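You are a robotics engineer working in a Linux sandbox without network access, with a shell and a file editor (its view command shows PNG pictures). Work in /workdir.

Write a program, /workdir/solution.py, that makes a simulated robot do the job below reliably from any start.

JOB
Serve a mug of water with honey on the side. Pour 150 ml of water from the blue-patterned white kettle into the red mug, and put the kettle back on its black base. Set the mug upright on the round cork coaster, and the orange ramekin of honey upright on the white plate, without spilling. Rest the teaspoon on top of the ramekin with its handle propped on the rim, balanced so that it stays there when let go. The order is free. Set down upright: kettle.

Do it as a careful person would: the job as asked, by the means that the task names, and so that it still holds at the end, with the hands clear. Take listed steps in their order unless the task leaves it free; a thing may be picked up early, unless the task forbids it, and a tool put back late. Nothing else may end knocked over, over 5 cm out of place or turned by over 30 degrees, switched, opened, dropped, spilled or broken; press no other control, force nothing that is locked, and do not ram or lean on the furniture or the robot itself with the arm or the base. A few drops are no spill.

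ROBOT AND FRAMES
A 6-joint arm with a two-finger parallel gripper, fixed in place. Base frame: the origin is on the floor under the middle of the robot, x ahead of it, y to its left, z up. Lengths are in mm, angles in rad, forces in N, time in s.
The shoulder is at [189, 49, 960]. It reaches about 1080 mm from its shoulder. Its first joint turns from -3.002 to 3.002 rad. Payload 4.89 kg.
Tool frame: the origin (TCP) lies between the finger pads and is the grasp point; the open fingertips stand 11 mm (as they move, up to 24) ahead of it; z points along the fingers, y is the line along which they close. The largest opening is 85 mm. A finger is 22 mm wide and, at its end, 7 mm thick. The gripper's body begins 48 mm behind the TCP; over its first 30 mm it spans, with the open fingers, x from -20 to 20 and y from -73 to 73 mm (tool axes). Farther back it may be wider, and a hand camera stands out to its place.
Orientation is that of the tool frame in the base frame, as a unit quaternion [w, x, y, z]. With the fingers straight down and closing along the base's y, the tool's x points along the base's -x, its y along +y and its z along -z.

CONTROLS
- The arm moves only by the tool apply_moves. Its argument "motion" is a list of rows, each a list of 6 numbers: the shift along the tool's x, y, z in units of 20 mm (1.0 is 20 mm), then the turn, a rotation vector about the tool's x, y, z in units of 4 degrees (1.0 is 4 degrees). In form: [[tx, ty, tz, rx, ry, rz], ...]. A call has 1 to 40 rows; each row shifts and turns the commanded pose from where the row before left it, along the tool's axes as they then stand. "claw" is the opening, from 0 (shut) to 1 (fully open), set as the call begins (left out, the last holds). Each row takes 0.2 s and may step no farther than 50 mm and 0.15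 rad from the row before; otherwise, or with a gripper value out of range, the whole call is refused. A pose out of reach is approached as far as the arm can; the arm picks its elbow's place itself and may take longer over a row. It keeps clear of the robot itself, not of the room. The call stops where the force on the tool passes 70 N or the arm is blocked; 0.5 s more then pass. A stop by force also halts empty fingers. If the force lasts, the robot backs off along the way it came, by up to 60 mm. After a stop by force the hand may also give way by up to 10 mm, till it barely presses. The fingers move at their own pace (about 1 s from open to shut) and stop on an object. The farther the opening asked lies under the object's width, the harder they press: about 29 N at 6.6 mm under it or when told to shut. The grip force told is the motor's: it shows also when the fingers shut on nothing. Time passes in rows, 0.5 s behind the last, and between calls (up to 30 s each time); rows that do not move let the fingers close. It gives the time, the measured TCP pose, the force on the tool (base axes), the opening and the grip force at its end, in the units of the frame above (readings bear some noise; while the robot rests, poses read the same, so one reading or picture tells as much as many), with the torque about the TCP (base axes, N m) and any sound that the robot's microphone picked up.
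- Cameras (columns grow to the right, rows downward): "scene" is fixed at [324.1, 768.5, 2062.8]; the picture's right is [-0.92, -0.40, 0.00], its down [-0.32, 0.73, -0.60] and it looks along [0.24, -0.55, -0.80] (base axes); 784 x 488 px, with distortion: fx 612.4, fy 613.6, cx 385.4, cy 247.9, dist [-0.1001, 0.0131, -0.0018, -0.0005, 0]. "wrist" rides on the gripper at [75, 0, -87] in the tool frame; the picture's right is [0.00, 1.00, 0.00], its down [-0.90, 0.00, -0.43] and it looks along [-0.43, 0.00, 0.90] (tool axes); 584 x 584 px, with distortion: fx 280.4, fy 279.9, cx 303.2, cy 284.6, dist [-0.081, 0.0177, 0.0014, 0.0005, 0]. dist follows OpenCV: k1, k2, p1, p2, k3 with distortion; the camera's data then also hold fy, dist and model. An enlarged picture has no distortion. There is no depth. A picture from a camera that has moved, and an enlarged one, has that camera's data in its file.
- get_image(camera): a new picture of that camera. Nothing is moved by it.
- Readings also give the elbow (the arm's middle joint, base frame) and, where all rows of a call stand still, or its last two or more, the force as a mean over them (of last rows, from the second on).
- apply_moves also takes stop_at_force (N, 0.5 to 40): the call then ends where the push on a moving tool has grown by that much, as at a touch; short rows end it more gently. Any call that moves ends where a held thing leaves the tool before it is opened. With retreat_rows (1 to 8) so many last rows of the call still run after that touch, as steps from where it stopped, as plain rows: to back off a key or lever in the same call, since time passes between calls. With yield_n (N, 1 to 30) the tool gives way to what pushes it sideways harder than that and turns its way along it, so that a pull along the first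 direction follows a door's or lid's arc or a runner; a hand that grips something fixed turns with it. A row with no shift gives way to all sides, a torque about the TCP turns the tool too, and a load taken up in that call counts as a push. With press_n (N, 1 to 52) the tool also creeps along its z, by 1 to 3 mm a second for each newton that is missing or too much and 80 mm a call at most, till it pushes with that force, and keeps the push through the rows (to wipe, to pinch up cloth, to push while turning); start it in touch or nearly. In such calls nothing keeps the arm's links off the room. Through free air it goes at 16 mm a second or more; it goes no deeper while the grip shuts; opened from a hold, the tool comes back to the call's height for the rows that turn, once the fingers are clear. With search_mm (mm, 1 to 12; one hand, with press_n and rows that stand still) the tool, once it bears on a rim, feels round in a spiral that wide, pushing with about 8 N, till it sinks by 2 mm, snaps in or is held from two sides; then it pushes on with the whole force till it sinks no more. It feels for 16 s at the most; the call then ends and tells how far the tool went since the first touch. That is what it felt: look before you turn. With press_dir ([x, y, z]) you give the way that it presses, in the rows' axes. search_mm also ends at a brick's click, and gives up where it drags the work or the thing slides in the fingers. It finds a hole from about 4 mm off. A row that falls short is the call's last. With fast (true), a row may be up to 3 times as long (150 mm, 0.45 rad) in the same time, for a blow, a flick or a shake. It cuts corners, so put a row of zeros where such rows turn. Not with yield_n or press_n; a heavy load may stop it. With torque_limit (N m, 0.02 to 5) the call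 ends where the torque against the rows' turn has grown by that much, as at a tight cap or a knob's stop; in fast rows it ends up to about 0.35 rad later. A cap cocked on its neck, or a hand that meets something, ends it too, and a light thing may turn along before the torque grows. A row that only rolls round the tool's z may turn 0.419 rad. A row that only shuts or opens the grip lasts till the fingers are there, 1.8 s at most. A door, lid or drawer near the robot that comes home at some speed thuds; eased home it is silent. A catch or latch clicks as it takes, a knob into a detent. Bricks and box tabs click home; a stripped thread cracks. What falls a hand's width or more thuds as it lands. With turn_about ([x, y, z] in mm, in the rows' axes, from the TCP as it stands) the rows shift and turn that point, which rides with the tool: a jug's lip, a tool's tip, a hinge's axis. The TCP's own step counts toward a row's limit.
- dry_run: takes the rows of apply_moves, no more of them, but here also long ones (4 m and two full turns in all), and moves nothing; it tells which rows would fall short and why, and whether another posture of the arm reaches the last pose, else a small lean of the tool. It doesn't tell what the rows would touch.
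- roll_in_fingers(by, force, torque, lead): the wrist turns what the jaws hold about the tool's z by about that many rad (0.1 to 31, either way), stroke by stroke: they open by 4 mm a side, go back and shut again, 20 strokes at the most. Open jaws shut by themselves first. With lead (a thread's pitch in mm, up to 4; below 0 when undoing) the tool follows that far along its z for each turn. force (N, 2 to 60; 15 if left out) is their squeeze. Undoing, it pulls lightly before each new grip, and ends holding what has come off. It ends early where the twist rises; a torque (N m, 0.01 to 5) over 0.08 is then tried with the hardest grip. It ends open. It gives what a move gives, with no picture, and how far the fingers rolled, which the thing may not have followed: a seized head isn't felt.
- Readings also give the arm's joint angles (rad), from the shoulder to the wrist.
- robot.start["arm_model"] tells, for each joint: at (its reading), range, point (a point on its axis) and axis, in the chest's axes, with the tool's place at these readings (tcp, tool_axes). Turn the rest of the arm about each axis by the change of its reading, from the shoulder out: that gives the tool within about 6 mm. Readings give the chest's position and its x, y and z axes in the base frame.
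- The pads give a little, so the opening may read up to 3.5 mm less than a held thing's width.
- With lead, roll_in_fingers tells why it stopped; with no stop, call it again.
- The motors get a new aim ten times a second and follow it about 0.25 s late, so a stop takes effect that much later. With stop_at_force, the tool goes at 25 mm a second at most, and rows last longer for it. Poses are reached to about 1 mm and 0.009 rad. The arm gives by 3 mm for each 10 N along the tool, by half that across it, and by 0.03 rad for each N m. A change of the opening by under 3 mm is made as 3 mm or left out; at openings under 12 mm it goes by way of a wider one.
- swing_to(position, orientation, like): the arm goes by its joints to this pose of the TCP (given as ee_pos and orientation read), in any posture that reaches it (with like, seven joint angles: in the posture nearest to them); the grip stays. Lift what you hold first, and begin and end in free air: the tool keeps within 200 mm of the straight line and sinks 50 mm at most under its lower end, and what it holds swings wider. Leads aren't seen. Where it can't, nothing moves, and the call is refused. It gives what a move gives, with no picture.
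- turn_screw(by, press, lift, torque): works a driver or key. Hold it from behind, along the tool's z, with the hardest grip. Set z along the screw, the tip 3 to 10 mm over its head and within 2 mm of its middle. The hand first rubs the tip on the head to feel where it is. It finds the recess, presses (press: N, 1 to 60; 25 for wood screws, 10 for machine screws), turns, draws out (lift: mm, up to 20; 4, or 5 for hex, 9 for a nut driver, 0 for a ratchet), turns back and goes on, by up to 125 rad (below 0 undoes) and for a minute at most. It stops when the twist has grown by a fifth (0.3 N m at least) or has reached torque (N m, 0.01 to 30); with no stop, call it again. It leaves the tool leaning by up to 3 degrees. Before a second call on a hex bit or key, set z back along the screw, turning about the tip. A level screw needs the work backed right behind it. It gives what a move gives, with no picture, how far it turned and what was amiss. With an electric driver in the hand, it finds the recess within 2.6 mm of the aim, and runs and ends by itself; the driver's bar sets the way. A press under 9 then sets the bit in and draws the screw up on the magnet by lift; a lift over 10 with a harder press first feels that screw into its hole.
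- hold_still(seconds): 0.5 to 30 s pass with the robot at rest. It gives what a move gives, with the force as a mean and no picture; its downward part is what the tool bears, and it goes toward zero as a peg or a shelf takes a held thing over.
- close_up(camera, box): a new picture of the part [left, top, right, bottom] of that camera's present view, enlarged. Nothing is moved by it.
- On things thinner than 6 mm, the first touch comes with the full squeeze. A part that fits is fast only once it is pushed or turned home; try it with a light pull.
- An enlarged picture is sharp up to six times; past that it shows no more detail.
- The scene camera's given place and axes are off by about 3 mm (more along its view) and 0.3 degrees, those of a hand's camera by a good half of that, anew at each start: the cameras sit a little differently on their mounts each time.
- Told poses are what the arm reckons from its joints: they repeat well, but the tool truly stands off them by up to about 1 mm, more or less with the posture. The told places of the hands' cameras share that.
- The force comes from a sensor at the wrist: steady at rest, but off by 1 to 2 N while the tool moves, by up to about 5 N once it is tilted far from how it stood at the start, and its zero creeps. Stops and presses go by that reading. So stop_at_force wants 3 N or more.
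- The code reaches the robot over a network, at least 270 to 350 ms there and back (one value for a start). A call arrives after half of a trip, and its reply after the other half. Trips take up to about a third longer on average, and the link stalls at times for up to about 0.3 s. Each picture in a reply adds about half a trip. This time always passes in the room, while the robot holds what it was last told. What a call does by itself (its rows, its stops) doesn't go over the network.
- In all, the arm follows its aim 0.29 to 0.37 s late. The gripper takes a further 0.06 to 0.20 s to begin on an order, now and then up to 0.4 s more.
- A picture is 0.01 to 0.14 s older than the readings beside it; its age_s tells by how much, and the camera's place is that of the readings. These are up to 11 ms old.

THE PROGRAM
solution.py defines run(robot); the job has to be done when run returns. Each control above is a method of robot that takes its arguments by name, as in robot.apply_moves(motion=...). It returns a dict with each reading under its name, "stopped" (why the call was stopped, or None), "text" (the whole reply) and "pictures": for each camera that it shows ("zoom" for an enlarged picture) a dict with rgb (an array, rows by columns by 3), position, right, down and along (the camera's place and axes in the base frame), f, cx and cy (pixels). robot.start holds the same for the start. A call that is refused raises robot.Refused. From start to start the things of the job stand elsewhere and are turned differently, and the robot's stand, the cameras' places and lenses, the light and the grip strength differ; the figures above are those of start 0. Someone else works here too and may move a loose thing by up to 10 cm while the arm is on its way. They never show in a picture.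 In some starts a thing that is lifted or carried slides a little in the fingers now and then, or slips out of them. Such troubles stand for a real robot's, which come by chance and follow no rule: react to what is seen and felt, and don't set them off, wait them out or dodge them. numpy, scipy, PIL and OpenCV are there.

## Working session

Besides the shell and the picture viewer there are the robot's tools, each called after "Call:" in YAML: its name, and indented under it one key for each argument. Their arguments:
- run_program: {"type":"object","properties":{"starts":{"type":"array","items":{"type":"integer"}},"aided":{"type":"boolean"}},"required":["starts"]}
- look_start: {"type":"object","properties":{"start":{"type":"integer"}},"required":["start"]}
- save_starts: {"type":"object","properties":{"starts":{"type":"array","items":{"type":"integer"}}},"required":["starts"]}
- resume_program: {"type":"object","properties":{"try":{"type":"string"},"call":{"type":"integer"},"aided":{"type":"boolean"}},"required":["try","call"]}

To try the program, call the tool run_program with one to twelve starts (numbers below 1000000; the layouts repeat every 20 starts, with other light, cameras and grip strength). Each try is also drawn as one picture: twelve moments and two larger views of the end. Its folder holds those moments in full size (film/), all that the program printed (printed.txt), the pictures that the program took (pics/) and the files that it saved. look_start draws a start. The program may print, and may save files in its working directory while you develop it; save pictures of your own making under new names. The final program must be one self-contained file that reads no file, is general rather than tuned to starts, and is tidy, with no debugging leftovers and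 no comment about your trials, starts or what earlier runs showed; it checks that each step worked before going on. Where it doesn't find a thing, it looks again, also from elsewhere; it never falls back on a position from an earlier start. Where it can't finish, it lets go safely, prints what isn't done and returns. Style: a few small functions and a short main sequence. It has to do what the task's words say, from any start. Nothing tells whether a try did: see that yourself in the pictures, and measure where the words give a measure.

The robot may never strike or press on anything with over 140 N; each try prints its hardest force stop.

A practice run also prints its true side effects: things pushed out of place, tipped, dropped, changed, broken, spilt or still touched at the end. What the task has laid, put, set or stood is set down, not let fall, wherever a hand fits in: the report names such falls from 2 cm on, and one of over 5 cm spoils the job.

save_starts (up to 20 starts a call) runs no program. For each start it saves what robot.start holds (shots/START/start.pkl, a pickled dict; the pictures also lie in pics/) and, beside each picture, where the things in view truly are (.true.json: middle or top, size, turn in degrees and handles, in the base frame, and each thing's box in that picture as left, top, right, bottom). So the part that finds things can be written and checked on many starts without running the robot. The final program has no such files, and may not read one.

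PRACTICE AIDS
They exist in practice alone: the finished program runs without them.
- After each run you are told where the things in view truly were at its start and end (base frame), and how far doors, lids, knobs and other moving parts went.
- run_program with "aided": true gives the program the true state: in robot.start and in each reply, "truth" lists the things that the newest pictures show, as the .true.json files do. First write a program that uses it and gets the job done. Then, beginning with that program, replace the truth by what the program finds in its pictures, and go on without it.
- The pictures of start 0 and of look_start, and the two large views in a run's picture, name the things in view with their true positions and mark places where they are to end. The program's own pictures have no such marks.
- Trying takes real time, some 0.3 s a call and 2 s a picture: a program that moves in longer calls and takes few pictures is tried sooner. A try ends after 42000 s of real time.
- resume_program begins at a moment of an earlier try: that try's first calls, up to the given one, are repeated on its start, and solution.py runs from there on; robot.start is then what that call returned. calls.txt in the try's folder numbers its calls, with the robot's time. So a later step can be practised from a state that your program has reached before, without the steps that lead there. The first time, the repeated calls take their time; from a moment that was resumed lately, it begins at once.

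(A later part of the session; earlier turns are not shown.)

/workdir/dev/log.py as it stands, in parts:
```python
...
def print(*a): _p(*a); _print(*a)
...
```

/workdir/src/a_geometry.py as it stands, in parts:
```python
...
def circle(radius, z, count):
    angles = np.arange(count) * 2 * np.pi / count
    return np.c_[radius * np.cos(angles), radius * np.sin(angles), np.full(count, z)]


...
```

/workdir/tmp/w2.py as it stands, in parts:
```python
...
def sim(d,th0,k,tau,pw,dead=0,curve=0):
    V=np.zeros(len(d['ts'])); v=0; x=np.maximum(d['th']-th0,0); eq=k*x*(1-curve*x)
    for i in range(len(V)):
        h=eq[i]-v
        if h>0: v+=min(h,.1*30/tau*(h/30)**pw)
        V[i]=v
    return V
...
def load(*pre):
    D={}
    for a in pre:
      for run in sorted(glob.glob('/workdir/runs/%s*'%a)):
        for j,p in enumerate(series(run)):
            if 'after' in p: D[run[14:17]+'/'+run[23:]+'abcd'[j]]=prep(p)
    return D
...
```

```bash
cd /workdir; cat tmp/w1.py; cat tmp/w2.py; python3 tmp/w1.py 017 | cut -c1-220
```

```text
import pickle,numpy as np,glob,sys,re
from scipy.spatial.transform import Rotation
def series(run):
    """per pour: events (t_end_of_call, kind, roll, load, rows), tracked (t, pitch, phi), level before/after"""
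    L=pickle.load(open(run+'/log.pkl','rb')); txt=open(run+'/log.txt').read().split('\n')
    pours=[];cur=None;level=0
    for l in txt:
        w=l.split()
        if len(w)<3 or not w[0].isdigit(): continue
        n=int(w[0])
        if w[2]=='WATER':
            level=float(w[3])
            if pours and 'after' not in pours[-1]: pours[-1]['after']=level
        if w[2:4]==['==','pour']: cur={'a':n,'before':level,'track':[],'weight':float(w[-1].strip(']'))}; pours.append(cur)
        if cur is not None:
            m=re.search(r'pitch (\S+) .* phi (\S+) psi (\S+) lean (\S+) gap (\S+)',l)
            if m and float(m[1])>56: cur['track'].append((n,*[float(x) for x in m.groups()]))
            if w[2:4]==['==','return_kettle']: cur['b']=n; cur=None
    for p in pours:
        ev=[];t=0
        for i,(name,kw,r) in enumerate(L['calls']):
            if name=='apply_moves' and p['a']<=i<=p['b']:
                w,x,y,z=r['orientation']; R=Rotation.from_quat([x,y,z,w]).as_matrix(); M=np.array(kw['motion'])
                mv=int((np.abs(M).max(axis=1)>.02).sum())
                ev.append(dict(n=i+1,t=r['time'],dt=r['time']-t,roll=np.degrees(np.arctan2(R[2,0],-R[2,1])),load=-102*r['mean force'][2] if 'mean force' in r else None,rows=len(M),moving=mv,gap=r['finger_gap'],torque=r['ft_torque']))
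            t=r.get('time',t)
        p['ev']=ev
    return pours
if __name__=='__main__':
  for run in sorted(glob.glob('/workdir/runs/%s*'%sys.argv[1])):
    for p in series(run):
        T={x[0]-1:x for x in p['track']}; n0=min(x[0] for x in p['track'] if x[1]>62)-1
        print(run[23:],'W',p['weight'],'level',p['before'],p.get('after')); o=''
        for e in p['ev']:
            if e['n']<n0: continue
            if e['moving'] or e['n'] in T: o+='\n   t%.1f roll %.1f'%(e['t'],e['roll'])+(' p %.1f phi %.1f'%T[e['n']][1:3] if e['n'] in T else '')+' gap %.1f:'%e['gap']; l0=e['load']; o+=' %s'%(l0 and round(l0))
            else: o+=' %.0f'%(e['load']-l0)
        print(o[1:])
from w1 import *
from scipy.optimize import least_squares
np.set_printoptions(suppress=True,precision=1,linewidth=200)
def prep(p):
    T={x[0]-1:x for x in p['track']}; n0=min(x[0] for x in p['track'] if x[1]>61)-1
    ev=[e for e in p['ev'] if e['n']>=n0]
    phis=np.array([T[e['n']][2] for e in ev if e['n'] in T and e is not ev[-1]]); ns=[e['n'] for e in ev if e['n'] in T and e is not ev[-1]]
    sm=phis.copy()
    for i in range(len(phis)): sm[i]=np.mean([x for j,x in enumerate(phis) if abs(x-phis[i])<1.45 ])
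    P=dict(zip(ns,sm)); knots=[];obs=[];ep=-1;phi=sm[0]
    for e in ev:
        t0=e['t']-.5-.2*e['rows']
        if e['moving'] or e['n'] in T:
            phi=P.get(e['n'],phi); th=e['roll']%360-phi
            if knots: knots.append((t0+.33,knots[-1][1]))
            knots.append((t0+.33+.2*max(e['moving'],1),th)); ep+=1
        if e['load'] is not None: obs.append((e['t']-.8,e['load'],ep))
    knots=np.array(knots); ts=np.arange(knots[0,0],knots[-1,0]+.5,.1)
    return dict(ts=ts,th=np.interp(ts,*knots.T),obs=np.array(obs),level=p['after']-p['before'],W=p['weight'])
def sim(d,th0,k,tau,pw,dead=0,curve=0):
    V=np.zeros(len(d['ts'])); v=0; x=np.maximum(d['th']-th0,0); eq=k*x*(1-curve*x)
    for i in range(len(V)):
        h=eq[i]-v
        if h>0: v+=min(h,.1*30/tau*(h/30)**pw)
        V[i]=v
    return V
def res(d,V,sig=3.5,off=22):
    o=d['obs']; r=o[:,1]+np.interp(o[:,0],d['ts'],V); same=np.diff(o[:,2])==0
    m=np.array([r[o[:,2]==e].mean() for e in np.unique(o[:,2])])
    return np.r_[np.diff(r)[same]/sig,(m-m.mean())/off]
def load(*pre):
    D={}
    for a in pre:
      for run in sorted(glob.glob('/workdir/runs/%s*'%a)):
        for j,p in enumerate(series(run)):
            if 'after' in p: D[run[14:17]+'/'+run[23:]+'abcd'[j]]=prep(p)
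    return D
if __name__=='__main__':
  D=load('017'); names=list(D)
  for pw in (1,1.5,2):
    def f(x,mode):
        return np.concatenate([np.r_[res(d,V:=sim(d,x[2+i],x[0]*(1+x[12+i]),x[1],pw)),(V[-1]-d['level'])/4,x[12+i]/mode] for i,d in enumerate(D.values())])
    for mode in (.001,.3):
        x0=np.r_[20,3,[d['th'].max()-d['level']/20-.7 for d in D.values()],np.zeros(10)]
        s=least_squares(f,x0,args=(mode,),diff_step=None,x_scale=np.r_[1,.3,np.full(10,.3),np.full(10,min(mode,.03))]); x=s.x
        print(pw,mode,'chi2 %.0f / %d'%(2*s.cost,len(s.fun)-20),'k %.1f tau %.2f'%tuple(x[:2]),'th0',x[2:12],'k',x[0]*(1+x[12:]) if mode>.1 else '')
  print(names,[int(d['W']) for d in D.values()])
0 W 1509.6 level 0.0 154.4
   t170.2 roll 145.5 p 63.3 phi 82.2 gap 19.6: None
   t172.9 roll 151.8 p 68.1 phi 83.8 gap 19.2: None
   t176.3 roll 154.5 p 70.5 phi 84.0 gap 19.2: 1559 -22 -27
   t183.7 roll 156.6 p 72.8 phi 83.9 gap 19.2: 1549 -12 -11
   t191.1 roll 159.2 p 75.2 phi 84.0 gap 18.9: 1502 -29 -34
   t198.5 roll 160.4 p 76.3 phi 84.1 gap 18.9: 1487 -7
   t203.7 roll 161.3 p 77.5 phi 83.9 gap 18.9: 1465 -3
   t209.1 roll 162.4 p 78.1 phi 84.3 gap 19.2: 1440 -14
   t214.7 roll 137.8 gap 19.2: None
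12 W 1454.5 level 0.0 125.4
   t194.1 roll 133.9 p 62.3 phi 72.0 gap 15.7: None
   t197.2 roll 142.7 p 70.7 phi 72.1 gap 15.4: None
   t200.8 roll 145.7 p 73.2 phi 72.8 gap 15.4: 1336 -37 -42 -51 -55
   t212.0 roll 147.9 p 76.6 phi 71.5 gap 15.4: 1356 -17 -29 -36 -38
   t223.2 roll 148.9 p 77.5 phi 71.6 gap 15.4: 1334 -17
   t228.7 roll 124.8 gap 15.7: None
14 W 1566.7 level 0.0 149.2
   t172.9 roll 137.5 p 64.3 phi 73.4 gap 20.9: None
   t176.3 roll 140.3 p 65.3 phi 75.2 gap 20.4: 1650 -6
   t181.6 roll 143.0 p 65.0 phi 78.2 gap 19.7: 1656 1
   t187.4 roll 145.7 p 66.4 phi 79.5 gap 19.2: 1673 -7
   t192.8 roll 148.3 p 66.9 phi 81.6 gap 18.7: 1664 3
   t198.4 roll 151.2 p 69.6 phi 81.8 gap 18.7: 1654 -31 -41 -46
   t207.9 roll 153.0 p 71.3 phi 81.8 gap 18.7: 1574 -18 -21
   t215.3 roll 154.1 p 71.8 phi 82.5 gap 18.7: 1535 -21
   t221.0 roll 129.6 gap 19.2: None
16 W 1583.0 level 0.0 150.3
   t178.1 roll 134.4 p 62.7 phi 71.9 gap 24.3: None
   t180.5 roll 138.6 p 63.2 phi 75.6 gap 22.7: None
   t183.6 roll 142.7 p 62.1 phi 80.8 gap 21.6: None
   t186.1 roll 147.5 p 62.2 phi 85.7 gap 20.5: None
   t189.3 roll 152.6 p 62.3 phi 90.8 gap 19.2: None
   t191.9 roll 157.0 p 66.2 phi 91.2 gap 19.2: None
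   t195.3 roll 160.0 p 69.3 phi 91.2 gap 19.2: 1404 -15 -20 -23
   t204.6 roll 163.2 p 71.8 phi 91.7 gap 19.2: 1382 -35 -43 -49 -57 -63 -63
   t219.6 roll 164.1 p 72.2 phi 92.3 gap 19.2: 1320 -8 -12
   t226.9 roll 165.6 p 74.1 phi 91.8 gap 19.2: 1290 -4
   t232.2 roll 141.5 gap 19.2: None
18 W 1499.4 level 0.0 162.7
   t170.6 roll 148.7 p 64.7 phi 84.0 gap 19.2: None
   t173.2 roll 153.6 p 70.9 phi 82.8 gap 19.2: None
   t176.7 roll 156.2 p 72.5 phi 83.7 gap 18.7: 1055 -28 -34 -39 -45 -51 -49
   t192.1 roll 158.6 p 75.4 phi 83.2 gap 18.7: 1048 -23 -31 -33
   t201.6 roll 159.9 p 75.6 phi 84.3 gap 18.7: 1013 -16 -15
   t208.9 roll 160.8 p 76.9 phi 83.9 gap 18.7: 991 0
   t214.3 roll 161.6 p 77.5 phi 84.1 gap 18.7: 934 -10
   t220.1 roll 137.6 gap 19.2: None
19 W 1635.1 level 0.0 182.4
   t177.8 roll 139.4 p 62.3 phi 77.3 gap 20.0: None
   t181.3 roll 142.0 p 63.2 phi 79.1 gap 19.6: 1612 -2
   t186.7 roll 145.1 p 64.7 phi 80.6 gap 19.2: 1597 10
   t192.0 roll 147.8 p 66.8 phi 81.2 gap 18.8: 1606 -6
   t197.5 roll 150.5 p 68.8 phi 81.9 gap 18.8: 1584 -32 -43 -47
   t207.1 roll 152.5 p 70.9 phi 81.8 gap 18.8: 1530 1
   t212.5 roll 154.8 p 73.5 phi 81.5 gap 18.8: 1516 -16 -30 -34
   t221.8 roll 156.0 p 74.1 phi 82.1 gap 18.8: 1455 -16
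   t227.4 roll 131.8 gap 18.8: None
2 W 1580.0 level 0.0 144.1
   t144.8 roll 136.3 p 66.6 phi 69.8 gap 16.8: None
   t148.1 roll 139.1 p 68.7 phi 70.4 gap 16.8: 1474 8
   t153.4 roll 141.8 p 71.9 phi 69.9 gap 16.8: 1467 -31 -36 -39
   t162.7 roll 144.5 p 70.1 phi 74.4 gap 16.3: 1437 -15 -18
   t169.9 roll 146.1 p 71.8 phi 74.3 gap 16.3: 1390 -19 -28 -29
   t179.1 roll 147.4 p 73.1 phi 74.3 gap 16.3: 1367 -3
   t184.3 roll 148.1 p 73.8 phi 74.3 gap 16.3: 1339 -22
   t190.0 roll 123.7 gap 16.3: None
3 W 1599.4 level 0.0 157.5
   t179.4 roll 171.3 p 66.6 phi 104.8 gap 15.6: None
   t182.8 roll 174.1 p 69.1 phi 105.1 gap 15.6: 1581 -11 -12
   t190.0 roll 176.9 p 72.0 phi 105.0 gap 15.6: 1575 -3
   t195.3 roll 179.6 p 74.3 phi 105.3 gap 15.6: 1503 -34 -44 -54 -60 -66 -68
   t210.2 roll -179.4 p 75.1 phi 105.6 gap 15.6: 1443 -11 -16 -17
   t219.4 roll -178.3 p 76.5 phi 105.3 gap 15.6: 1385 -13
   t224.9 roll 157.5 gap 15.6: None
5 W 1573.9 level 0.0 151.3
   t158.7 roll 137.2 p 64.2 phi 73.4 gap 20.0: None
   t162.0 roll 140.1 p 64.4 phi 76.1 gap 19.6: 1264 -2
   t167.1 roll 143.1 p 64.1 phi 79.2 gap 19.2: 1275 -5
   t172.3 roll 145.7 p 66.0 phi 80.2 gap 18.8: 1244 0
   t177.5 roll 148.5 p 68.8 phi 80.2 gap 18.4: 1280 -26 -29
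   t184.7 roll 151.5 p 70.6 phi 81.1 gap 18.4: 1234 -16 -27 -30
   t193.8 roll 153.2 p 72.2 phi 81.3 gap 18.4: 1203 -16 -21 -22
   t202.9 roll 154.6 p 73.3 phi 81.5 gap 18.4: 1160 -15
   t208.4 roll 129.8 gap 19.2: None
7 W 1398.4 level 0.0 196.9
   t177.9 roll 160.9 p 66.5 phi 94.9 gap 18.8: None
   t180.8 roll 168.5 p 74.2 phi 94.7 gap 18.8: None
   t184.4 roll 171.6 p 76.4 phi 95.4 gap 18.8: 1681 -49 -58 -65 -67
   t195.9 roll 173.5 p 78.4 phi 95.4 gap 18.8: 1624 -20 -24
   t203.6 roll 174.7 p 79.3 phi 95.6 gap 18.8: 1636 -5
   t210.1 roll 176.1 p 80.3 phi 95.9 gap 18.8: 1564 -5
   t216.3 roll 151.5 gap 18.8: None
```

```bash
cd /workdir/tmp; cat > w3.py <<'E'
from w2 import *
import matplotlib; matplotlib.use('Agg'); import matplotlib.pyplot as plt
D=load('017')
fig,ax=plt.subplots(5,2,figsize=(16,14))
for a,(n,d) in zip(ax.flat,D.items()):
    o=d['obs']; t0=d['ts'][0]
    for e in np.unique(o[:,2]):
        m=o[:,2]==e; a.plot(o[m,0]-t0,o[m,1]-o[0,1],'o-',c='b',ms=3)
    a.set_title('%s level %.0f'%(n,d['level'])); a.grid(); b=a.twinx(); b.plot(d['ts']-t0,d['th'],'r'); b.set_ylim(62,82)
plt.tight_layout(); plt.savefig('w3.png',dpi=80)
E
python3 w3.py; ls -la --time-style=full-iso /workdir/runs/017_start0 | head -20; ls -la --time-style=full-iso /workdir/runs/017_start0/pics | sed -n '1,200p' | awk '{print $7,$9}' | grep png | head -5; ls /workdir/runs
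```

```text
total 2224
drwxr-xr-x  4 agent agent    4096 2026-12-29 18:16:33.055133931 +0000 .
drwxr-xr-x 50 agent agent    4096 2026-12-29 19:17:06.515266731 +0000 ..
-rw-r--r--  1 agent agent    4852 1970-01-01 00:00:00.000000000 +0000 calls.txt
drwxr-xr-x  2 agent agent    4096 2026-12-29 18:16:33.031133930 +0000 film
-rw-r--r--  1 agent agent 1559934 1970-01-01 00:00:00.000000000 +0000 film.png
-rw-r--r--  1 agent agent  618309 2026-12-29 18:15:44.467132155 +0000 log.pkl
-rw-r--r--  1 agent agent   15978 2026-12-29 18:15:44.451132154 +0000 log.txt
drwxr-xr-x  2 agent agent    4096 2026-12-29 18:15:37.703680259 +0000 pics
-rw-r--r--  1 agent agent      43 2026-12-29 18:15:44.451132154 +0000 printed.txt
-rw-r--r--  1 agent agent   52833 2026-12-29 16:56:15.839053019 +0000 solution.py
00:00:00.000000000 000_scene.png
00:00:00.000000000 000_wrist.png
00:00:00.000000000 002_wrist.png
00:00:00.000000000 003_zoom.png
00:00:00.000000000 006_wrist.png
002_start0
003_start0
004_start0
005_start0
006_start0
007_start0
008_start0
008_start6
008_start8
008_start9
009_start0
010_start0
011_start0
012_start0
013_start0
014_start0
014_start8
015_start1
015_start10
015_start14
015_start2
015_start3
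015_start4
015_start5
015_start7
016_start102
016_start103
016_start104
016_start105
016_start107
016_start111
016_start112
016_start113
016_start114
016_start116
016_start118
016_start119
017_start0
017_start12
017_start14
017_start16
017_start18
017_start19
017_start2
017_start3
017_start5
017_start7
018_start0Traceback (most recent call last):
  File "/workdir/tmp/w3.py", line 2, in <module>
    import matplotlib; matplotlib.use('Agg'); import matplotlib.pyplot as plt
    ^^^^^^^^^^^^^^^^^
ModuleNotFoundError: No module named 'matplotlib'
```

```bash
cd /workdir/tmp; cat > plot.py <<'E'
import cv2,numpy as np
def panel(curves,xr,yr,title='',size=(760,260),grid=(10,50)):
    im=np.full((size[1],size[0],3),255,np.uint8)
    P=lambda x,y:(int((x-xr[0])/(xr[1]-xr[0])*size[0]),int((yr[1]-y)/(yr[1]-yr[0])*size[1]))
    for x in np.arange(np.ceil(xr[0]/grid[0])*grid[0],xr[1],grid[0]): cv2.line(im,P(x,yr[0]),P(x,yr[1]),(225,)*3); cv2.putText(im,'%g'%x,(P(x,0)[0]+2,size[1]-3),0,.35,(90,)*3)
    for y in np.arange(np.ceil(yr[0]/grid[1])*grid[1],yr[1],grid[1]): cv2.line(im,P(xr[0],y),P(xr[1],y),(225,)*3); cv2.putText(im,'%g'%y,(2,P(0,y)[1]-2),0,.35,(90,)*3)
    for x,y,c,style in curves:
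        p=[P(a,b) for a,b in zip(x,y)]
        if '-' in style: cv2.polylines(im,[np.array(p)],False,c,1,cv2.LINE_AA)
        if 'o' in style:
            for q in p: cv2.circle(im,q,2,c,-1)
    cv2.putText(im,title,(60,14),0,.5,(0,0,0)); cv2.rectangle(im,(0,0),(size[0]-1,size[1]-1),(0,0,0)); return im
def sheet(ims,cols,out):
    ims=ims+[np.full_like(ims[0],255)]*(-len(ims)%cols)
    cv2.imwrite(out,np.vstack([np.hstack(ims[i:i+cols]) for i in range(0,len(ims),cols)]))
E
cat > w3.py <<'E'
from w2 import *
from plot import *
D=load('017'); ims=[]
for n,d in D.items():
    o=d['obs']; t0=d['ts'][0]
    c=[(o[o[:,2]==e,0]-t0,o[o[:,2]==e,1]-o[0,1],(255,0,0),'o-') for e in np.unique(o[:,2])]
    ims.append(panel(c+[(d['ts']-t0,-(d['th']-64)*15,(0,0,255),'-')],(0,62),(-250,40),'%s level %.0f'%(n,d['level'])))
sheet(ims,2,'w3.png')
E
python3 w3.py; for d in /workdir/runs/017_*; do ls -la --time-style=full-iso $d/log.txt | awk '{print $7,$9}'; tail -1 $d/log.txt | cut -c1-30; done; nproc
```

```text
18:15:44.451132154 /workdir/runs/017_start0/log.txt
217 402.7 Done
18:47:38.607202115 /workdir/runs/017_start12/log.txt
285 548.2 Not done: water in t
18:17:20.455438705 /workdir/runs/017_start14/log.txt
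194 380.2 Done
18:06:57.808676438 /workdir/runs/017_start16/log.txt
205 378.2 Done
18:17:46.955136632 /workdir/runs/017_start18/log.txt
213 399.8 Done
18:08:36.360710693 /workdir/runs/017_start19/log.txt
413 587.6 Not done: spoon on t
18:09:27.303118370 /workdir/runs/017_start2/log.txt
181 341.7 Done
18:20:35.291367362 /workdir/runs/017_start3/log.txt
222 397.7 Done
17:51:40.503079379 /workdir/runs/017_start5/log.txt
193 353.6 Done
17:58:12.567093709 /workdir/runs/017_start7/log.txt
393 569.2 Not done: spoon on t
2
```

View /workdir/tmp/w3.png

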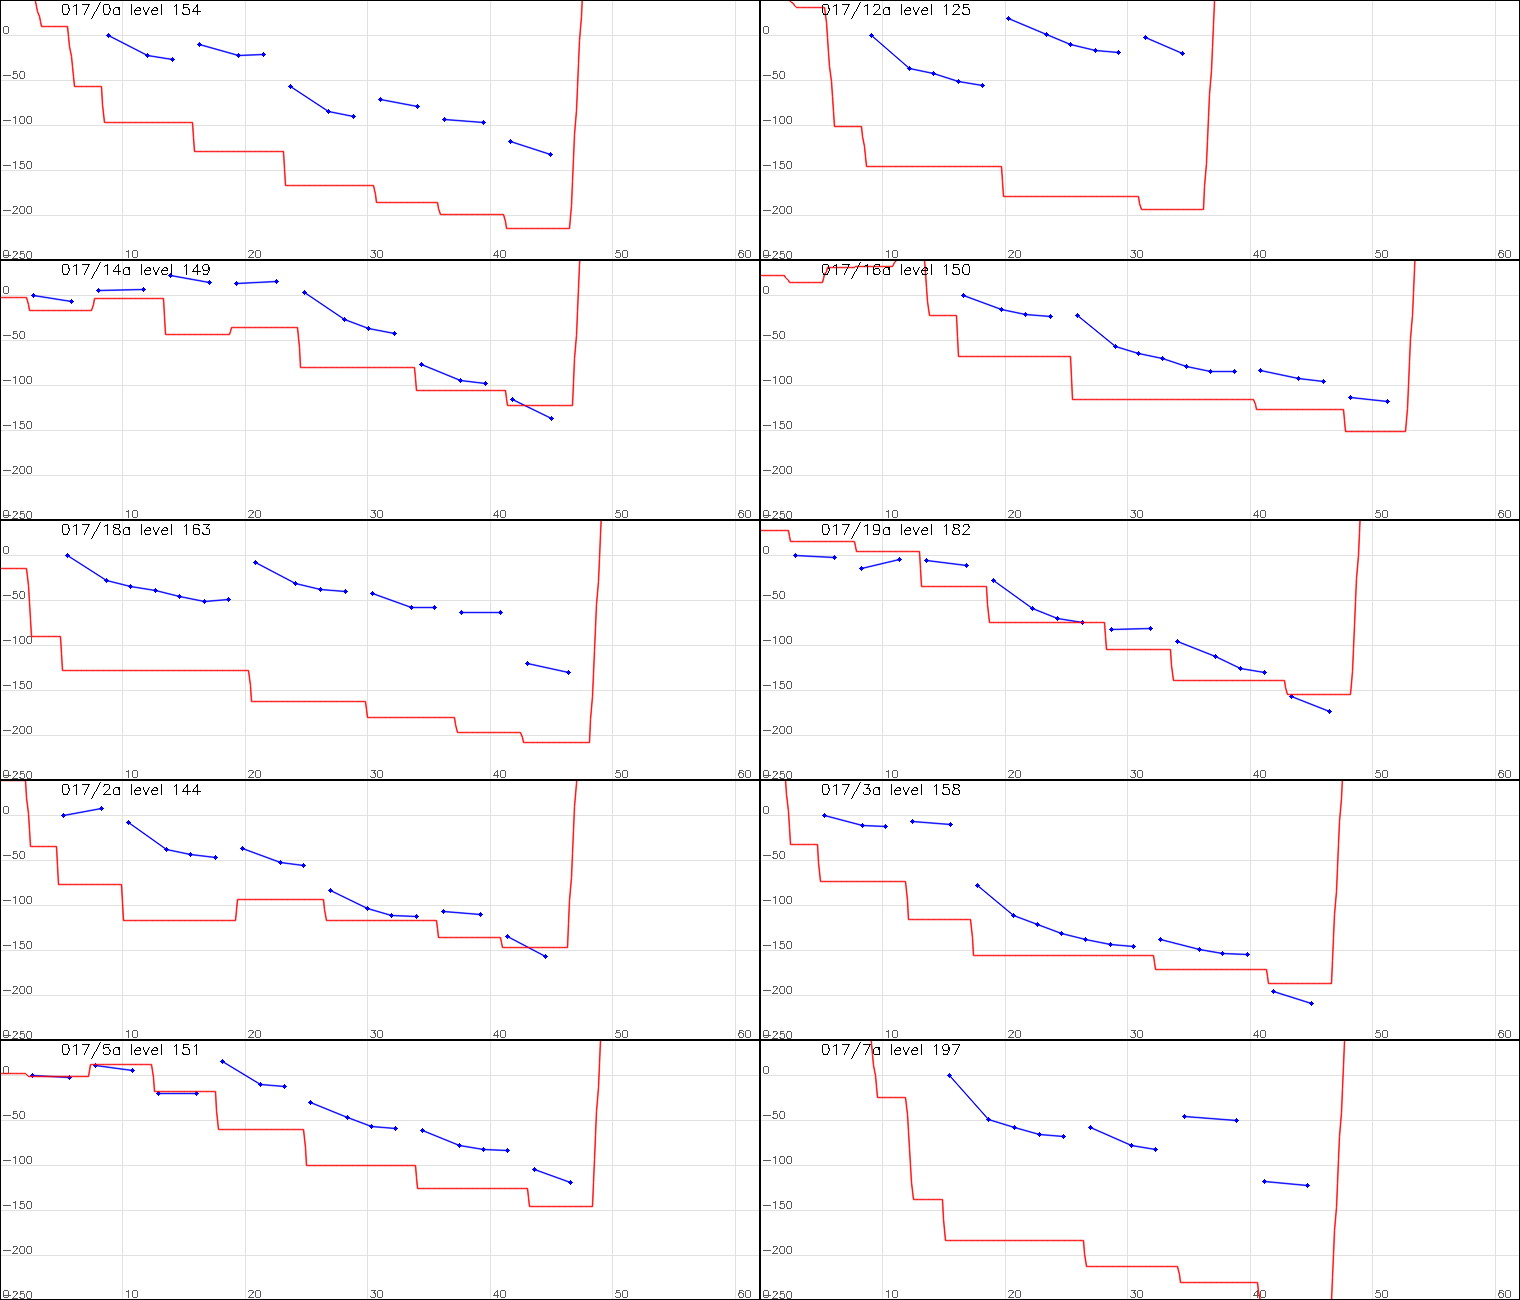

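```bash
cd /workdir; cat dev/ft.py; python3 - <<'E'
import pickle,numpy as np
np.set_printoptions(suppress=True,precision=1,linewidth=200)
L=pickle.load(open('runs/018_start0/log.pkl','rb'))
print(len(L['calls']))
print(L['calls'][5][2]['text'])
for n,kw,r in L['calls'][:60]:
    if 'force' in r: 
        M=np.array(kw.get('motion',[[0]*6])); print(n,len(M),int((abs(M).max(axis=1)>1e-4).sum()),r['time'],r['force'],r.get('mean force'),r['ft_torque'])
E
```

```text
def _main(robot):
    arm = Arm(robot); arm.move(HUB, speed=200)
    def series(label, row, n, rest=5, count=9):
        v = [-102 * robot.apply_moves(motion=[list(row)] * n + [[0] * 6] * rest)["mean force"][2] for _ in range(count)]
        _p(label, "sd %.1f" % np.sqrt(np.mean(np.diff(v) ** 2) / 2), np.round(v).astype(int))
    series("rest", [0] * 6, 1)
    for i, mm in enumerate((0.02, 0.05, 0.1, 0.2, 0.4, 1, 3)):
        series("shift %.2f mm x5" % mm, [mm / 20 * (-1) ** i, 0, 0, 0, 0, 0], 5)
    for i, d in enumerate((0.02, 0.05, 0.1, 0.2, 0.5)):
        series("roll %.2f deg x5" % d, [0, 0, 0, 0, 0, d / 4 * (-1) ** i], 5)
    for i, mm in enumerate((0.05, 0.1, 0.2)):
        series("shift %.2f mm x30" % mm, [mm / 20 * (-1) ** i, 0, 0, 0, 0, 0], 30, count=7)
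    series("rest", [0] * 6, 1)
148
time: 14.0
ee_pos: [560.5, -49.9, 1130.3]
orientation: [-0.001, 0.0, 1.0, 0.0]
force: [0.1, -0.5, 0.1]
mean force: [0.11, -0.28, 0.12]
ft_torque: [0.04, 0.0, 0.0]
finger_gap: 85.1
finger_force: 0.1
joint angles: [-0.37, -0.016, 0.0, 1.62, 1.602, 1.571, -0.368]
elbow: [55.8, 9.1, 1385.0]
joints allow a turn about the tool's z of: [3.316, -2.618]
chest position: [0.0, -0.1, 960.0]
chest axes: [[1.0, 0.0, 0.0], [0.0, 1.0, 0.0], [0.0, 0.0, 1.0]]
apply_moves 10 10 2.9 [0.2, -0.2, 0.0] None [0.0, 0.01, -0.01]
apply_moves 6 0 5.1 [0.2, -0.2, 0.1] [0.07, -0.22, 0.14] [-0.02, 0.02, -0.01]
apply_moves 6 0 7.3 [-0.1, -0.2, 0.0] [0.08, -0.26, 0.11] [0.0, -0.03, 0.0]
apply_moves 6 0 9.6 [0.1, -0.5, -0.1] [0.09, -0.26, 0.09] [0.03, 0.01, -0.01]
apply_moves 6 0 11.8 [0.0, -0.2, -0.2] [0.1, -0.28, 0.06] [-0.01, -0.01, -0.01]
apply_moves 6 0 14.0 [0.1, -0.5, 0.1] [0.11, -0.28, 0.12] [0.04, 0.0, 0.0]
apply_moves 6 0 16.2 [-0.2, -0.4, 0.4] [0.11, -0.29, 0.17] [0.03, -0.03, 0.0]
apply_moves 6 0 18.4 [0.2, -0.2, 0.3] [0.12, -0.32, 0.2] [-0.01, 0.03, -0.01]
apply_moves 6 0 20.6 [0.4, -0.3, 0.0] [0.16, -0.32, 0.13] [0.0, 0.05, -0.01]
apply_moves 6 0 22.9 [0.1, -0.2, 0.0] [0.17, -0.3, 0.18] [0.0, 0.0, -0.01]
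apply_moves 10 5 25.9 [0.0, -0.2, 0.4] [0.15, -0.3, 0.16] [0.01, -0.01, -0.01]
apply_moves 10 5 28.9 [0.2, -0.4, 0.4] [0.16, -0.32, 0.18] [0.03, 0.02, 0.0]
apply_moves 10 5 31.9 [0.1, -0.8, 0.1] [0.12, -0.37, 0.19] [0.09, 0.01, 0.0]
apply_moves 10 5 34.9 [0.1, -0.1, 0.3] [0.11, -0.37, 0.17] [-0.02, 0.01, -0.01]
apply_moves 10 5 37.9 [-0.2, -0.3, 0.1] [0.1, -0.38, 0.12] [0.01, -0.03, -0.01]
apply_moves 10 5 41.0 [0.0, -0.2, 0.3] [0.11, -0.34, 0.08] [-0.01, -0.01, -0.02]
apply_moves 10 5 44.0 [0.1, 0.1, 0.1] [0.09, -0.38, 0.09] [-0.05, 0.01, -0.01]
apply_moves 10 5 47.0 [0.3, -0.4, 0.4] [0.04, -0.37, 0.13] [0.03, 0.03, 0.0]
apply_moves 10 5 50.0 [0.0, -0.4, 0.3] [0.04, -0.38, 0.12] [0.02, -0.01, -0.01]
apply_moves 10 5 53.0 [0.0, -0.6, 0.3] [0.02, -0.4, 0.11] [0.05, -0.02, -0.01]
apply_moves 10 5 56.0 [-0.2, -0.2, 0.2] [-0.18, -0.18, 0.05] [0.01, -0.04, -0.01]
apply_moves 10 5 59.1 [-0.1, 0.0, 0.0] [-0.18, -0.16, 0.05] [-0.03, -0.03, 0.01]
apply_moves 10 5 62.3 [-0.1, -0.1, 0.2] [-0.05, -0.16, 0.02] [-0.03, -0.02, 0.01]
apply_moves 10 5 65.5 [0.2, 0.3, 0.3] [-0.05, -0.14, 0.02] [-0.07, 0.02, 0.01]
apply_moves 10 5 68.5 [-0.4, 0.1, 0.0] [-0.54, -0.01, 0.0] [-0.05, -0.05, -0.01]
apply_moves 10 5 71.5 [-0.5, 0.3, 0.0] [-0.56, 0.01, -0.05] [-0.07, -0.07, -0.01]
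apply_moves 10 5 74.5 [-0.4, 0.1, 0.1] [-0.31, -0.13, -0.01] [-0.05, -0.04, -0.03]
apply_moves 10 5 77.5 [-0.6, -0.2, -0.3] [-0.31, -0.15, 0.0] [-0.01, -0.07, -0.03]
apply_moves 10 5 80.5 [-0.6, -0.1, -0.1] [-0.27, -0.16, 0.0] [-0.03, -0.07, -0.02]
apply_moves 10 5 83.6 [-0.5, -0.1, 0.1] [-0.35, -0.15, 0.0] [-0.03, -0.06, -0.03]
apply_moves 10 5 86.6 [-0.3, -0.2, 0.5] [-0.1, -0.18, 0.17] [-0.01, -0.02, -0.02]
apply_moves 10 5 89.6 [-0.1, -0.1, 0.4] [-0.04, -0.19, 0.15] [-0.01, 0.0, -0.02]
apply_moves 10 5 92.6 [-0.1, -0.2, 0.3] [-0.07, -0.24, 0.14] [0.01, 0.01, 0.0]
apply_moves 10 5 95.6 [-0.1, -0.4, 0.3] [-0.11, -0.22, 0.15] [0.05, 0.0, -0.02]
apply_moves 10 5 98.7 [-0.3, 0.0, 0.3] [-0.29, 0.03, 0.1] [-0.03, -0.04, 0.0]
apply_moves 10 5 101.7 [-0.2, 0.2, 0.4] [-0.3, -0.01, 0.11] [-0.05, -0.03, 0.0]
apply_moves 10 5 104.7 [-0.4, -0.6, 0.1] [-0.31, -0.23, 0.11] [0.06, -0.06, -0.01]
apply_moves 10 5 107.7 [-0.4, -0.6, 0.0] [-0.33, -0.2, 0.12] [0.06, -0.05, 0.0]
apply_moves 10 5 110.7 [-0.7, 0.0, -0.3] [-0.35, -0.09, -0.02] [-0.02, -0.1, 0.01]
apply_moves 10 5 113.7 [-0.3, -0.5, 0.1] [-0.31, -0.17, -0.02] [0.07, -0.05, 0.0]
apply_moves 10 5 116.8 [-0.6, -0.1, -0.1] [-0.42, -0.13, -0.1] [0.01, -0.08, 0.02]
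apply_moves 10 5 119.8 [-0.6, -0.4, 0.0] [-0.4, -0.25, -0.07] [0.04, -0.07, 0.01]
apply_moves 10 5 122.8 [-0.2, 0.0, 0.0] [-0.31, -0.3, 0.05] [-0.03, -0.02, 0.01]
apply_moves 10 5 125.8 [-0.3, 0.0, 0.1] [-0.23, -0.11, -0.08] [-0.03, -0.04, 0.0]
apply_moves 10 5 128.8 [0.0, -0.3, -0.3] [-0.23, -0.13, -0.09] [0.01, -0.01, 0.0]
apply_moves 10 5 131.8 [-0.3, 0.0, -0.1] [-0.39, -0.23, -0.11] [-0.02, -0.06, -0.02]
apply_moves 10 5 134.9 [-0.3, -0.8, -0.1] [-0.04, -0.62, -0.01] [0.1, -0.04, 0.0]
apply_moves 10 5 137.9 [0.1, -0.1, 0.0] [-0.03, -0.31, -0.16] [-0.01, 0.02, 0.01]
apply_moves 10 5 140.9 [0.3, 0.0, 0.0] [0.1, -0.2, -0.04] [-0.01, 0.04, 0.0]
apply_moves 10 5 143.9 [-0.1, -0.4, 0.0] [-0.07, -0.28, -0.13] [0.04, 0.01, -0.01]
apply_moves 10 5 146.9 [0.2, 0.0, -0.1] [0.1, 0.03, -0.15] [-0.01, 0.02, 0.0]
apply_moves 10 5 150.0 [0.2, 0.2, -0.1] [0.18, 0.04, -0.01] [-0.04, 0.02, -0.01]
apply_moves 10 5 153.0 [0.0, -0.1, 0.0] [0.15, -0.05, -0.07] [-0.01, -0.01, -0.03]
apply_moves 10 5 156.0 [-0.1, -0.4, 0.0] [-0.07, -0.22, -0.08] [0.04, -0.03, -0.02]
apply_moves 10 5 159.1 [0.0, -0.3, 0.1] [-0.12, -0.21, -0.11] [0.01, -0.02, -0.02]
apply_moves 10 5 162.1 [-0.3, 0.1, -0.1] [-0.19, -0.03, -0.02] [-0.04, -0.02, -0.02]
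apply_moves 10 5 165.1 [-0.3, -0.3, 0.4] [-0.42, -0.28, 0.09] [0.02, -0.05, -0.01]
apply_moves 10 5 168.1 [-0.4, -0.4, 0.2] [-0.41, -0.27, 0.08] [0.05, -0.07, -0.01]
apply_moves 10 5 171.1 [-0.1, -0.3, 0.2] [-0.19, -0.3, 0.12] [0.02, -0.02, 0.0]
apply_moves 10 5 174.2 [-0.5, 0.0, -0.1] [-0.44, 0.0, -0.09] [-0.03, -0.08, -0.01]
```

```bash
cd /workdir; cat dev/cal.py; grep -h -i -E "CAL|WATER" runs/017_start*/log.txt | cut -c1-200; sed -n '/== pour/,/== return_kettle/p' runs/017_start18/log.txt | cut -c1-200
```

```text
_C = {}
def _weighings(arm, label):
    p = _C["pose"]; v = [arm.weigh(raised(p, 4 * (i % 2)))[0] for i in range(1, 7)]
    _p("CAL", label, "%.1f" % np.mean(v), np.array(v))
_travel = Arm.travel
def _tv(arm, options, touching=None, **k):
    out = _travel(arm, options, touching, **k)
    if touching == "mug" and arm.held == "kettle" and "pose" not in _C:
        _C["pose"] = out[0]; _weighings(arm, "before"); track(arm)
    return out
Arm.travel = _tv
_rk = right_kettle
def right_kettle(arm):
    _rk(arm)
    if "pose" in _C and "done" not in _C:
        _C["done"] = 1
        arm.move(_C["pose"], speed=70, turn=15); _weighings(arm, "after"); track(arm); _rk(arm)
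 44  79.6 WATER 0.0 view 58.1
 70 145.8 CAL before 1555.2 [1574.9 1547.3 1549.4 1538.2 1585.1 1536.1]
125 246.2 CAL after 1417.5 [1433.1 1403.5 1443.3 1381.1 1415.8 1428. ]
144 283.7 WATER 154.4 view 58.0
 59 109.1 WATER 0.0 view 57.9
 85 175.6 CAL before 1400.5 [1453.5 1398.4 1394.3 1373.9 1400.5 1382.1]
130 255.1 CAL after 1259.0 [1318.9 1240.3 1204.6 1235.2 1275.  1280.1]
147 298.7 WATER 125.4 view 57.6
169 335.4 WATER 127.5 view 57.9
285 548.2 Not done: water in the mug, kettle on its base
 44  86.3 WATER 0.0 view 58.1
 70 154.2 CAL before 1667.2 [1684.  1667.7 1691.2 1699.3 1643.2 1617.7]
124 252.0 CAL after 1529.8 [1558.6 1508.6 1531.  1511.6 1562.6 1506.5]
147 296.7 WATER 149.2 view 57.8
 54  91.8 WATER 0.0 view 57.9
 80 157.4 CAL before 1429.9 [1446.4 1402.5 1445.3 1433.1 1454.5 1397.4]
140 261.6 CAL after 1300.8 [1322.9 1303.6 1326.  1283.2 1302.5 1266.8]
159 297.7 WATER 150.3 view 57.7
 44  82.0 WATER 0.0 view 57.9
 70 147.9 CAL before 1091.4 [1110.8 1093.4 1102.6 1065.9 1089.4 1086.3]
125 247.6 CAL after 944.3 [950.6 951.7 956.8 930.2 960.8 916. ]
146 288.8 WATER 162.7 view 57.8
 48  85.0 WATER 0.0 view 57.8
 77 158.5 CAL before 1619.6 [1639.1 1635.1 1663.6 1591.2 1622.8 1565.7]
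130 253.9 CAL after 1432.6 [1481.  1389.2 1439.2 1384.1 1457.6 1444.3]
158 302.6 WATER 182.4 view 58.0
 30  58.8 WATER 0.0 view 58.0
 56 124.3 CAL before 1463.2 [1467.8 1469.8 1483.1 1435.1 1490.2 1433.1]
109 218.2 CAL after 1314.1 [1335.2 1316.8 1334.2 1271.9 1331.1 1295.4]
128 256.0 WATER 144.1 view 57.7
 44  79.1 WATER 0.0 view 58.0
 70 143.7 CAL before 1567.4 [1550.4 1572.8 1590.2 1557.5 1585.1 1548.4]
133 253.7 CAL after 1376.7 [1380.1 1384.1 1398.4 1351.5 1393.3 1352.5]
150 288.1 WATER 157.5 view 57.9
 44  75.0 WATER 0.0 view 58.0
 70 140.9 CAL before 1222.6 [1213.8 1181.2 1219.9 1225.  1267.9 1228.1]
126 238.0 CAL after 1061.3 [1071.  1037.3 1069.  1052.6 1069.  1069. ]
145 275.0 WATER 151.3 view 57.8
 44  81.3 WATER 0.0 view 57.9
 70 149.3 CAL before 1786.0 [1789.1 1824.8 1773.8 1803.4 1790.1 1735. ]
124 247.9 CAL after 1596.3 [1618.7 1569.8 1568.8 1606.5 1607.5 1606.5]
143 287.3 WATER 196.9 view 58.0
 60 118.8 == pour [143.0, 1499.4]
 60 118.8 == peek ['mug', 20.0, 225.0]
 62 127.4 kettle [ 448.6  255.  1019.1] tilt 20.1 pitch 20.1 beta 135.9 tcp [-122.2    3.5  111.9] phi 56.4 psi -1.8 lean -3.7 gap 34.8 agree 0.95 err c [-2.1 -2.1 -0.1] h [-1.6 -1.1  1.2] tilt 19
 63 127.4 spot mug 130 score 0.81 [736.4 259.4 915. ] err [-4.1 -1.5  0. ] dyaw -151.5 tilt 0
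 65 136.6       load 1110.8 roll 76.08 moved
 66 138.8       load 1093.4 roll 76.36 moved
 67 141.2       load 1102.6 roll 76.32 moved
 68 143.4       load 1065.9 roll 76.32 moved
 69 145.7       load 1089.4 roll 76.24 moved
 70 147.9       load 1086.3 roll 76.24 moved
 70 147.9 CAL before 1091.4 [1110.8 1093.4 1102.6 1065.9 1089.4 1086.3]
 71 147.9 kettle [ 788.    80.  1083.3] tilt 19.8 pitch 19.7 beta 105.9 tcp [-122.5    3.4  111.5] phi 56.4 psi -2.3 lean -3.4 gap 34.8 agree 0.95 err c [-4.4 -0.7  0.3] h [-1.2  0.2  2. ] tilt 19
 73 151.9 kettle [ 797.3   58.8 1103.1] tilt 36.1 pitch 36.1 beta 103.6 tcp [-122.6    2.2  111.3] phi 58.1 psi 0.4 lean -2.4 gap 33.3 agree 0.90 err c [-2.7 -0.  -0.2] h [-2.4 -0.4  1. ] tilt 36
 75 154.8 kettle [ 788.    67.9 1115.3] tilt 38.1 pitch 38.1 beta 102.4 tcp [-123.5    3.3  110.3] phi 65.2 psi 1.5 lean -1.8 gap 27.6 agree 0.97 err c [-2.1  1.7  0.3] h [-2.6 -1.1  0.2] tilt 39
 77 158.4 kettle [ 783.6   58.1 1110.6] tilt 43.3 pitch 43.3 beta 101.5 tcp [-124.2    3.7  107.4] phi 69.3 psi 1.5 lean -3.3 gap 23.7 agree 0.98 err c [-3.  -0.4 -1.2] h [-1.8  0.7  1.4] tilt 42
 79 161.5 kettle [ 784.7   50.  1099.1] tilt 49.9 pitch 49.8 beta 102.7 tcp [-123.9    4.1  108.1] phi 71.4 psi 1.2 lean -2.1 gap 23.1 agree 0.97 err c [-2.9  1.4  0.4] h [-1.6  0.   0.2] tilt 50
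 81 164.5 kettle [ 787.7   46.5 1081.4] tilt 58.5 pitch 58.5 beta 102.2 tcp [-124.4    3.9  106.6] phi 71.7 psi 1.4 lean -2.6 gap 22.4 agree 0.98 err c [-2.4  0.4 -0.6] h [-1.4  0.3  0.6] tilt 58
 83 167.6 kettle [ 783.7   71.  1074.5] tilt 60.7 pitch 60.7 beta 102.3 tcp [-126.1    3.4  105. ] phi 78.9 psi 2.0 lean -1.9 gap 20.3 agree 0.98 err c [ 0.1  1.5 -0.3] h [-2.2  1.3  0.2] tilt 60
 85 170.6 kettle [ 782.6   65.8 1079.7] tilt 64.7 pitch 64.7 beta 103.1 tcp [-126.2    3.6  104.7] phi 84.0 psi 1.8 lean -1.2 gap 19.2 agree 0.98 err c [-1.6  3.3  0.7] h [-2.2  0.1  0.4] tilt 66
 87 173.2 kettle [ 784.9   49.9 1085. ] tilt 70.9 pitch 70.9 beta 101.5 tcp [-125.9    3.8  104.5] phi 82.8 psi 1.3 lean -3.1 gap 19.2 agree 0.98 err c [-1.7  0.1 -0.7] h [-2.6  0.8  0.4] tilt 70
 88 176.7       load 1054.7 roll 156.20 moved
 89 176.7 kettle [ 785.8   58.  1091.7] tilt 72.5 pitch 72.5 beta 103.0 tcp [-126.2    3.4  105. ] phi 83.7 psi 1.7 lean -1.9 gap 18.7 agree 0.99 err c [-1.5  1.7 -0.4] h [-2.2  0.5  1. ] tilt 73
 90 179.9       load 1027.1 roll 156.20 
 91 181.9       load 1021.0 roll 156.20 
 92 183.9       load 1015.9 roll 156.20 
 93 185.9       load 1009.8 roll 156.20 
 94 187.9       load 1003.7 roll 156.20 
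 95 189.9       load 1005.7 roll 156.20 
 95 189.9 run 60.3 of 143.0
 96 192.1       load 1047.5 roll 158.56 moved
 97 192.1 kettle [ 783.3   56.5 1097.8] tilt 75.4 pitch 75.4 beta 101.7 tcp [-126.2    3.4  104.3] phi 83.2 psi 1.4 lean -2.8 gap 18.7 agree 0.98 err c [-2.1  0.1 -0.5] h [-2.5  1.   0.3] tilt 75
 98 195.3       load 1024.1 roll 158.56 
 99 197.4       load 1016.9 roll 158.56 
100 199.4       load 1014.9 roll 158.56 
100 199.4 run 45.2 of 82.7
101 201.6       load 1012.9 roll 159.89 moved
102 201.6 kettle [ 784.3   61.7 1100.7] tilt 75.6 pitch 75.6 beta 103.0 tcp [-126.3    3.4  104.9] phi 84.3 psi 1.7 lean -1.3 gap 18.7 agree 0.98 err c [-1.3  3.  -0.8] h [-2.8  0.1  1. ] tilt 76
103 204.8       load 996.5 roll 159.89 
104 206.7       load 997.6 roll 159.89 
104 206.7 run 22.1 of 37.5
105 208.9       load 991.4 roll 160.82 moved
106 208.9 kettle [ 783.9   59.4 1103.3] tilt 76.9 pitch 76.9 beta 102.8 tcp [-126.4    3.7  104.9] phi 83.9 psi 1.2 lean -2.3 gap 18.7 agree 0.98 err c [-2.2  1.4 -0.2] h [-1.9  0.6  0.7] tilt 77
107 212.1       load 991.4 roll 160.82 
107 212.1 run 0.0 of 15.3
108 214.3       load 934.3 roll 161.61 moved
109 214.3 kettle [ 785.8   63.7 1106. ] tilt 77.5 pitch 77.5 beta 103.2 tcp [-126.3    3.4  105.2] phi 84.1 psi 1.7 lean -1.7 gap 18.7 agree 0.99 err c [-1.3  1.8 -0.3] h [-2.2 -0.4  0.6] tilt 78
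110 217.6       load 924.1 roll 161.61 
110 217.6 run 19.5 of 15.3
110 217.6 == return_kettle []
```

```bash
cd /workdir/tmp; cat > w4.py <<'E'
from w2 import *
from plot import *
def whiten(d,first=7,creep=4,tau=6,white=1.8,off=22,trend=2):
    o=d['obs']; t=o[:,0]; same=o[:,2][:,None]==o[:,2]; isf=np.r_[True,np.diff(o[:,2])>0]; th=np.interp(t,d['ts'],d['th']); th-=th.mean()
    C=creep**2*np.exp(-abs(t[:,None]-t)/tau)+np.diag(white**2+first**2*isf)+off**2*same+1000**2+trend**2*np.outer(th,th)
    return np.linalg.inv(np.linalg.cholesky(C))
def res2(d,V,W): o=d['obs']; return W@(o[:,1]-o[:,1].mean()+np.interp(o[:,0],d['ts'],V))
if __name__=='__main__':
  D=load('017'); names=list(D); N=len(D)
  for first in (0,7):
   Ws=[whiten(d,first) for d in D.values()]
   for pw in (1,1.5,2,2.5):
    def f(x,mode):
        return np.concatenate([np.r_[res2(d,V:=sim(d,x[2+i],x[0]*(1+x[2+N+i]),x[1],pw),Ws[i]),(V[-1]-d['level'])/4,x[2+N+i]/mode] for i,d in enumerate(D.values())])
    for mode in (.001,.15):
        x0=np.r_[20,3,[d['th'].max()-d['level']/20-.7 for d in D.values()],np.zeros(N)]
        s=least_squares(f,x0,args=(mode,),x_scale=np.r_[1,.3,np.full(N,.3),np.full(N,min(mode,.03))],max_nfev=25); x=s.x
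        print(first,pw,mode,'chi2 %.0f / %d'%(2*s.cost,len(s.fun)-2*N-N),'k %.1f tau %.2f'%tuple(x[:2]),'th0',x[2:2+N],'k',x[0]*(1+x[2+N:]) if mode>.1 else '')
        if first and pw==1.5 and mode>.1:
            ims=[]
            for i,(n,d) in enumerate(D.items()):
                V=sim(d,x[2+i],x[0]*(1+x[2+N+i]),x[1],pw); o=d['obs']; t0=d['ts'][0]; c=[(d['ts']-t0,-V,(0,0,255),'-')]
                for e in np.unique(o[:,2]):
                    m=o[:,2]==e; r=o[m,1]+np.interp(o[m,0],d['ts'],V); c.append((o[m,0]-t0,o[m,1]-r[1:].mean(),(255,0,0),'o'))
                ims.append(panel(c,(0,62),(-220,20),'%s level %.0f'%(n,d['level'])))
            sheet(ims,2,'w3.png')
  print(names)
E
time python3 w4.py
```

```text
0 1 0.001 chi2 337 / 152 k 18.6 tau 6.91 th0 [69.  69.4 63.3 65.2 68.5 63.8 65.7 67.4 64.7 69.3] k 
0 1 0.15 chi2 288 / 152 k 20.6 tau 5.72 th0 [67.5 70.1 64.7 66.5 68.5 64.4 68.6 68.1 64.6 66.3] k [15.1 20.2 21.9 21.6 18.2 19.2 29.6 19.8 17.7 14.2]
0 1.5 0.001 chi2 324 / 152 k 19.1 tau 12.03 th0 [68.5 68.8 62.8 64.7 68.  63.4 65.3 67.  64.2 68.9] k 
0 1.5 0.15 chi2 274 / 152 k 20.8 tau 9.68 th0 [66.7 69.5 64.7 65.9 68.  63.7 68.2 67.9 63.3 65.5] k [15.2 20.1 23.5 21.7 18.5 19.1 29.5 20.7 16.7 14.3]
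0 2 0.001 chi2 317 / 152 k 19.1 tau 26.38 th0 [67.8 68.1 62.1 64.  67.2 62.6 64.6 66.3 63.5 68.1] k 
0 2 0.15 chi2 263 / 152 k 22.4 tau 15.19 th0 [66.3 69.3 64.9 65.7 67.8 63.5 68.1 69.8 63.2 66.2] k [15.2 20.6 25.2 22.  19.  19.3 30.5 28.3 17.2 15.6]
0 2.5 0.001 chi2 313 / 152 k 19.2 tau 64.55 th0 [67.1 67.4 61.4 63.2 66.5 61.9 63.9 65.6 62.7 67.4] k 
0 2.5 0.15 chi2 260 / 152 k 22.5 tau 32.72 th0 [65.5 68.7 64.5 65.2 67.2 62.9 67.8 69.5 62.4 65.9] k [15.3 20.6 25.2 22.  19.1 19.4 30.6 28.4 17.1 16.1]
7 1 0.001 chi2 166 / 152 k 19.1 tau 4.97 th0 [69.7 69.9 63.8 65.7 69.  64.3 65.9 67.8 65.3 70. ] k 
7 1 0.15 chi2 153 / 152 k 20.1 tau 4.45 th0 [68.3 70.2 64.7 66.6 68.6 64.8 67.8 68.5 65.5 68.7] k [16.1 19.7 21.  21.5 18.1 19.9 24.8 20.6 19.3 16.9]
7 1.5 0.001 chi2 156 / 152 k 19.3 tau 8.10 th0 [69.2 69.5 63.4 65.2 68.5 63.9 65.5 67.4 64.8 69.5] k 
7 1.5 0.15 chi2 143 / 152 k 20.6 tau 7.05 th0 [67.8 69.7 64.7 66.2 68.3 64.3 67.5 68.6 64.7 68.1] k [16.3 19.8 22.6 21.7 18.7 20.  25.3 22.2 18.7 16.9]
7 2 0.001 chi2 152 / 152 k 19.7 tau 15.80 th0 [68.8 69.  62.9 64.7 68.1 63.5 65.1 67.  64.4 69.1] k 
7 2 0.15 chi2 137 / 152 k 22.1 tau 11.52 th0 [67.5 69.6 65.1 66.  68.2 64.1 67.5 69.6 64.6 68.3] k [16.6 20.5 25.3 22.3 19.4 20.4 26.9 26.9 19.6 17.9]
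7 2.5 0.001 chi2 150 / 152 k 19.9 tau 35.59 th0 [68.3 68.5 62.4 64.2 67.6 62.9 64.6 66.5 63.8 68.6] k 
7 2.5 0.15 chi2 136 / 152 k 22.1 tau 24.68 th0 [66.9 69.  64.6 65.5 67.7 63.6 67.1 69.2 64.1 67.8] k [16.7 20.4 24.9 22.3 19.4 20.4 26.9 26.9 19.6 18.1]
['017/0a', '017/12a', '017/14a', '017/16a', '017/18a', '017/19a', '017/2a', '017/3a', '017/5a', '017/7a']
real	0m11.701s
user	0m11.835s
sys	0m0.044s
```

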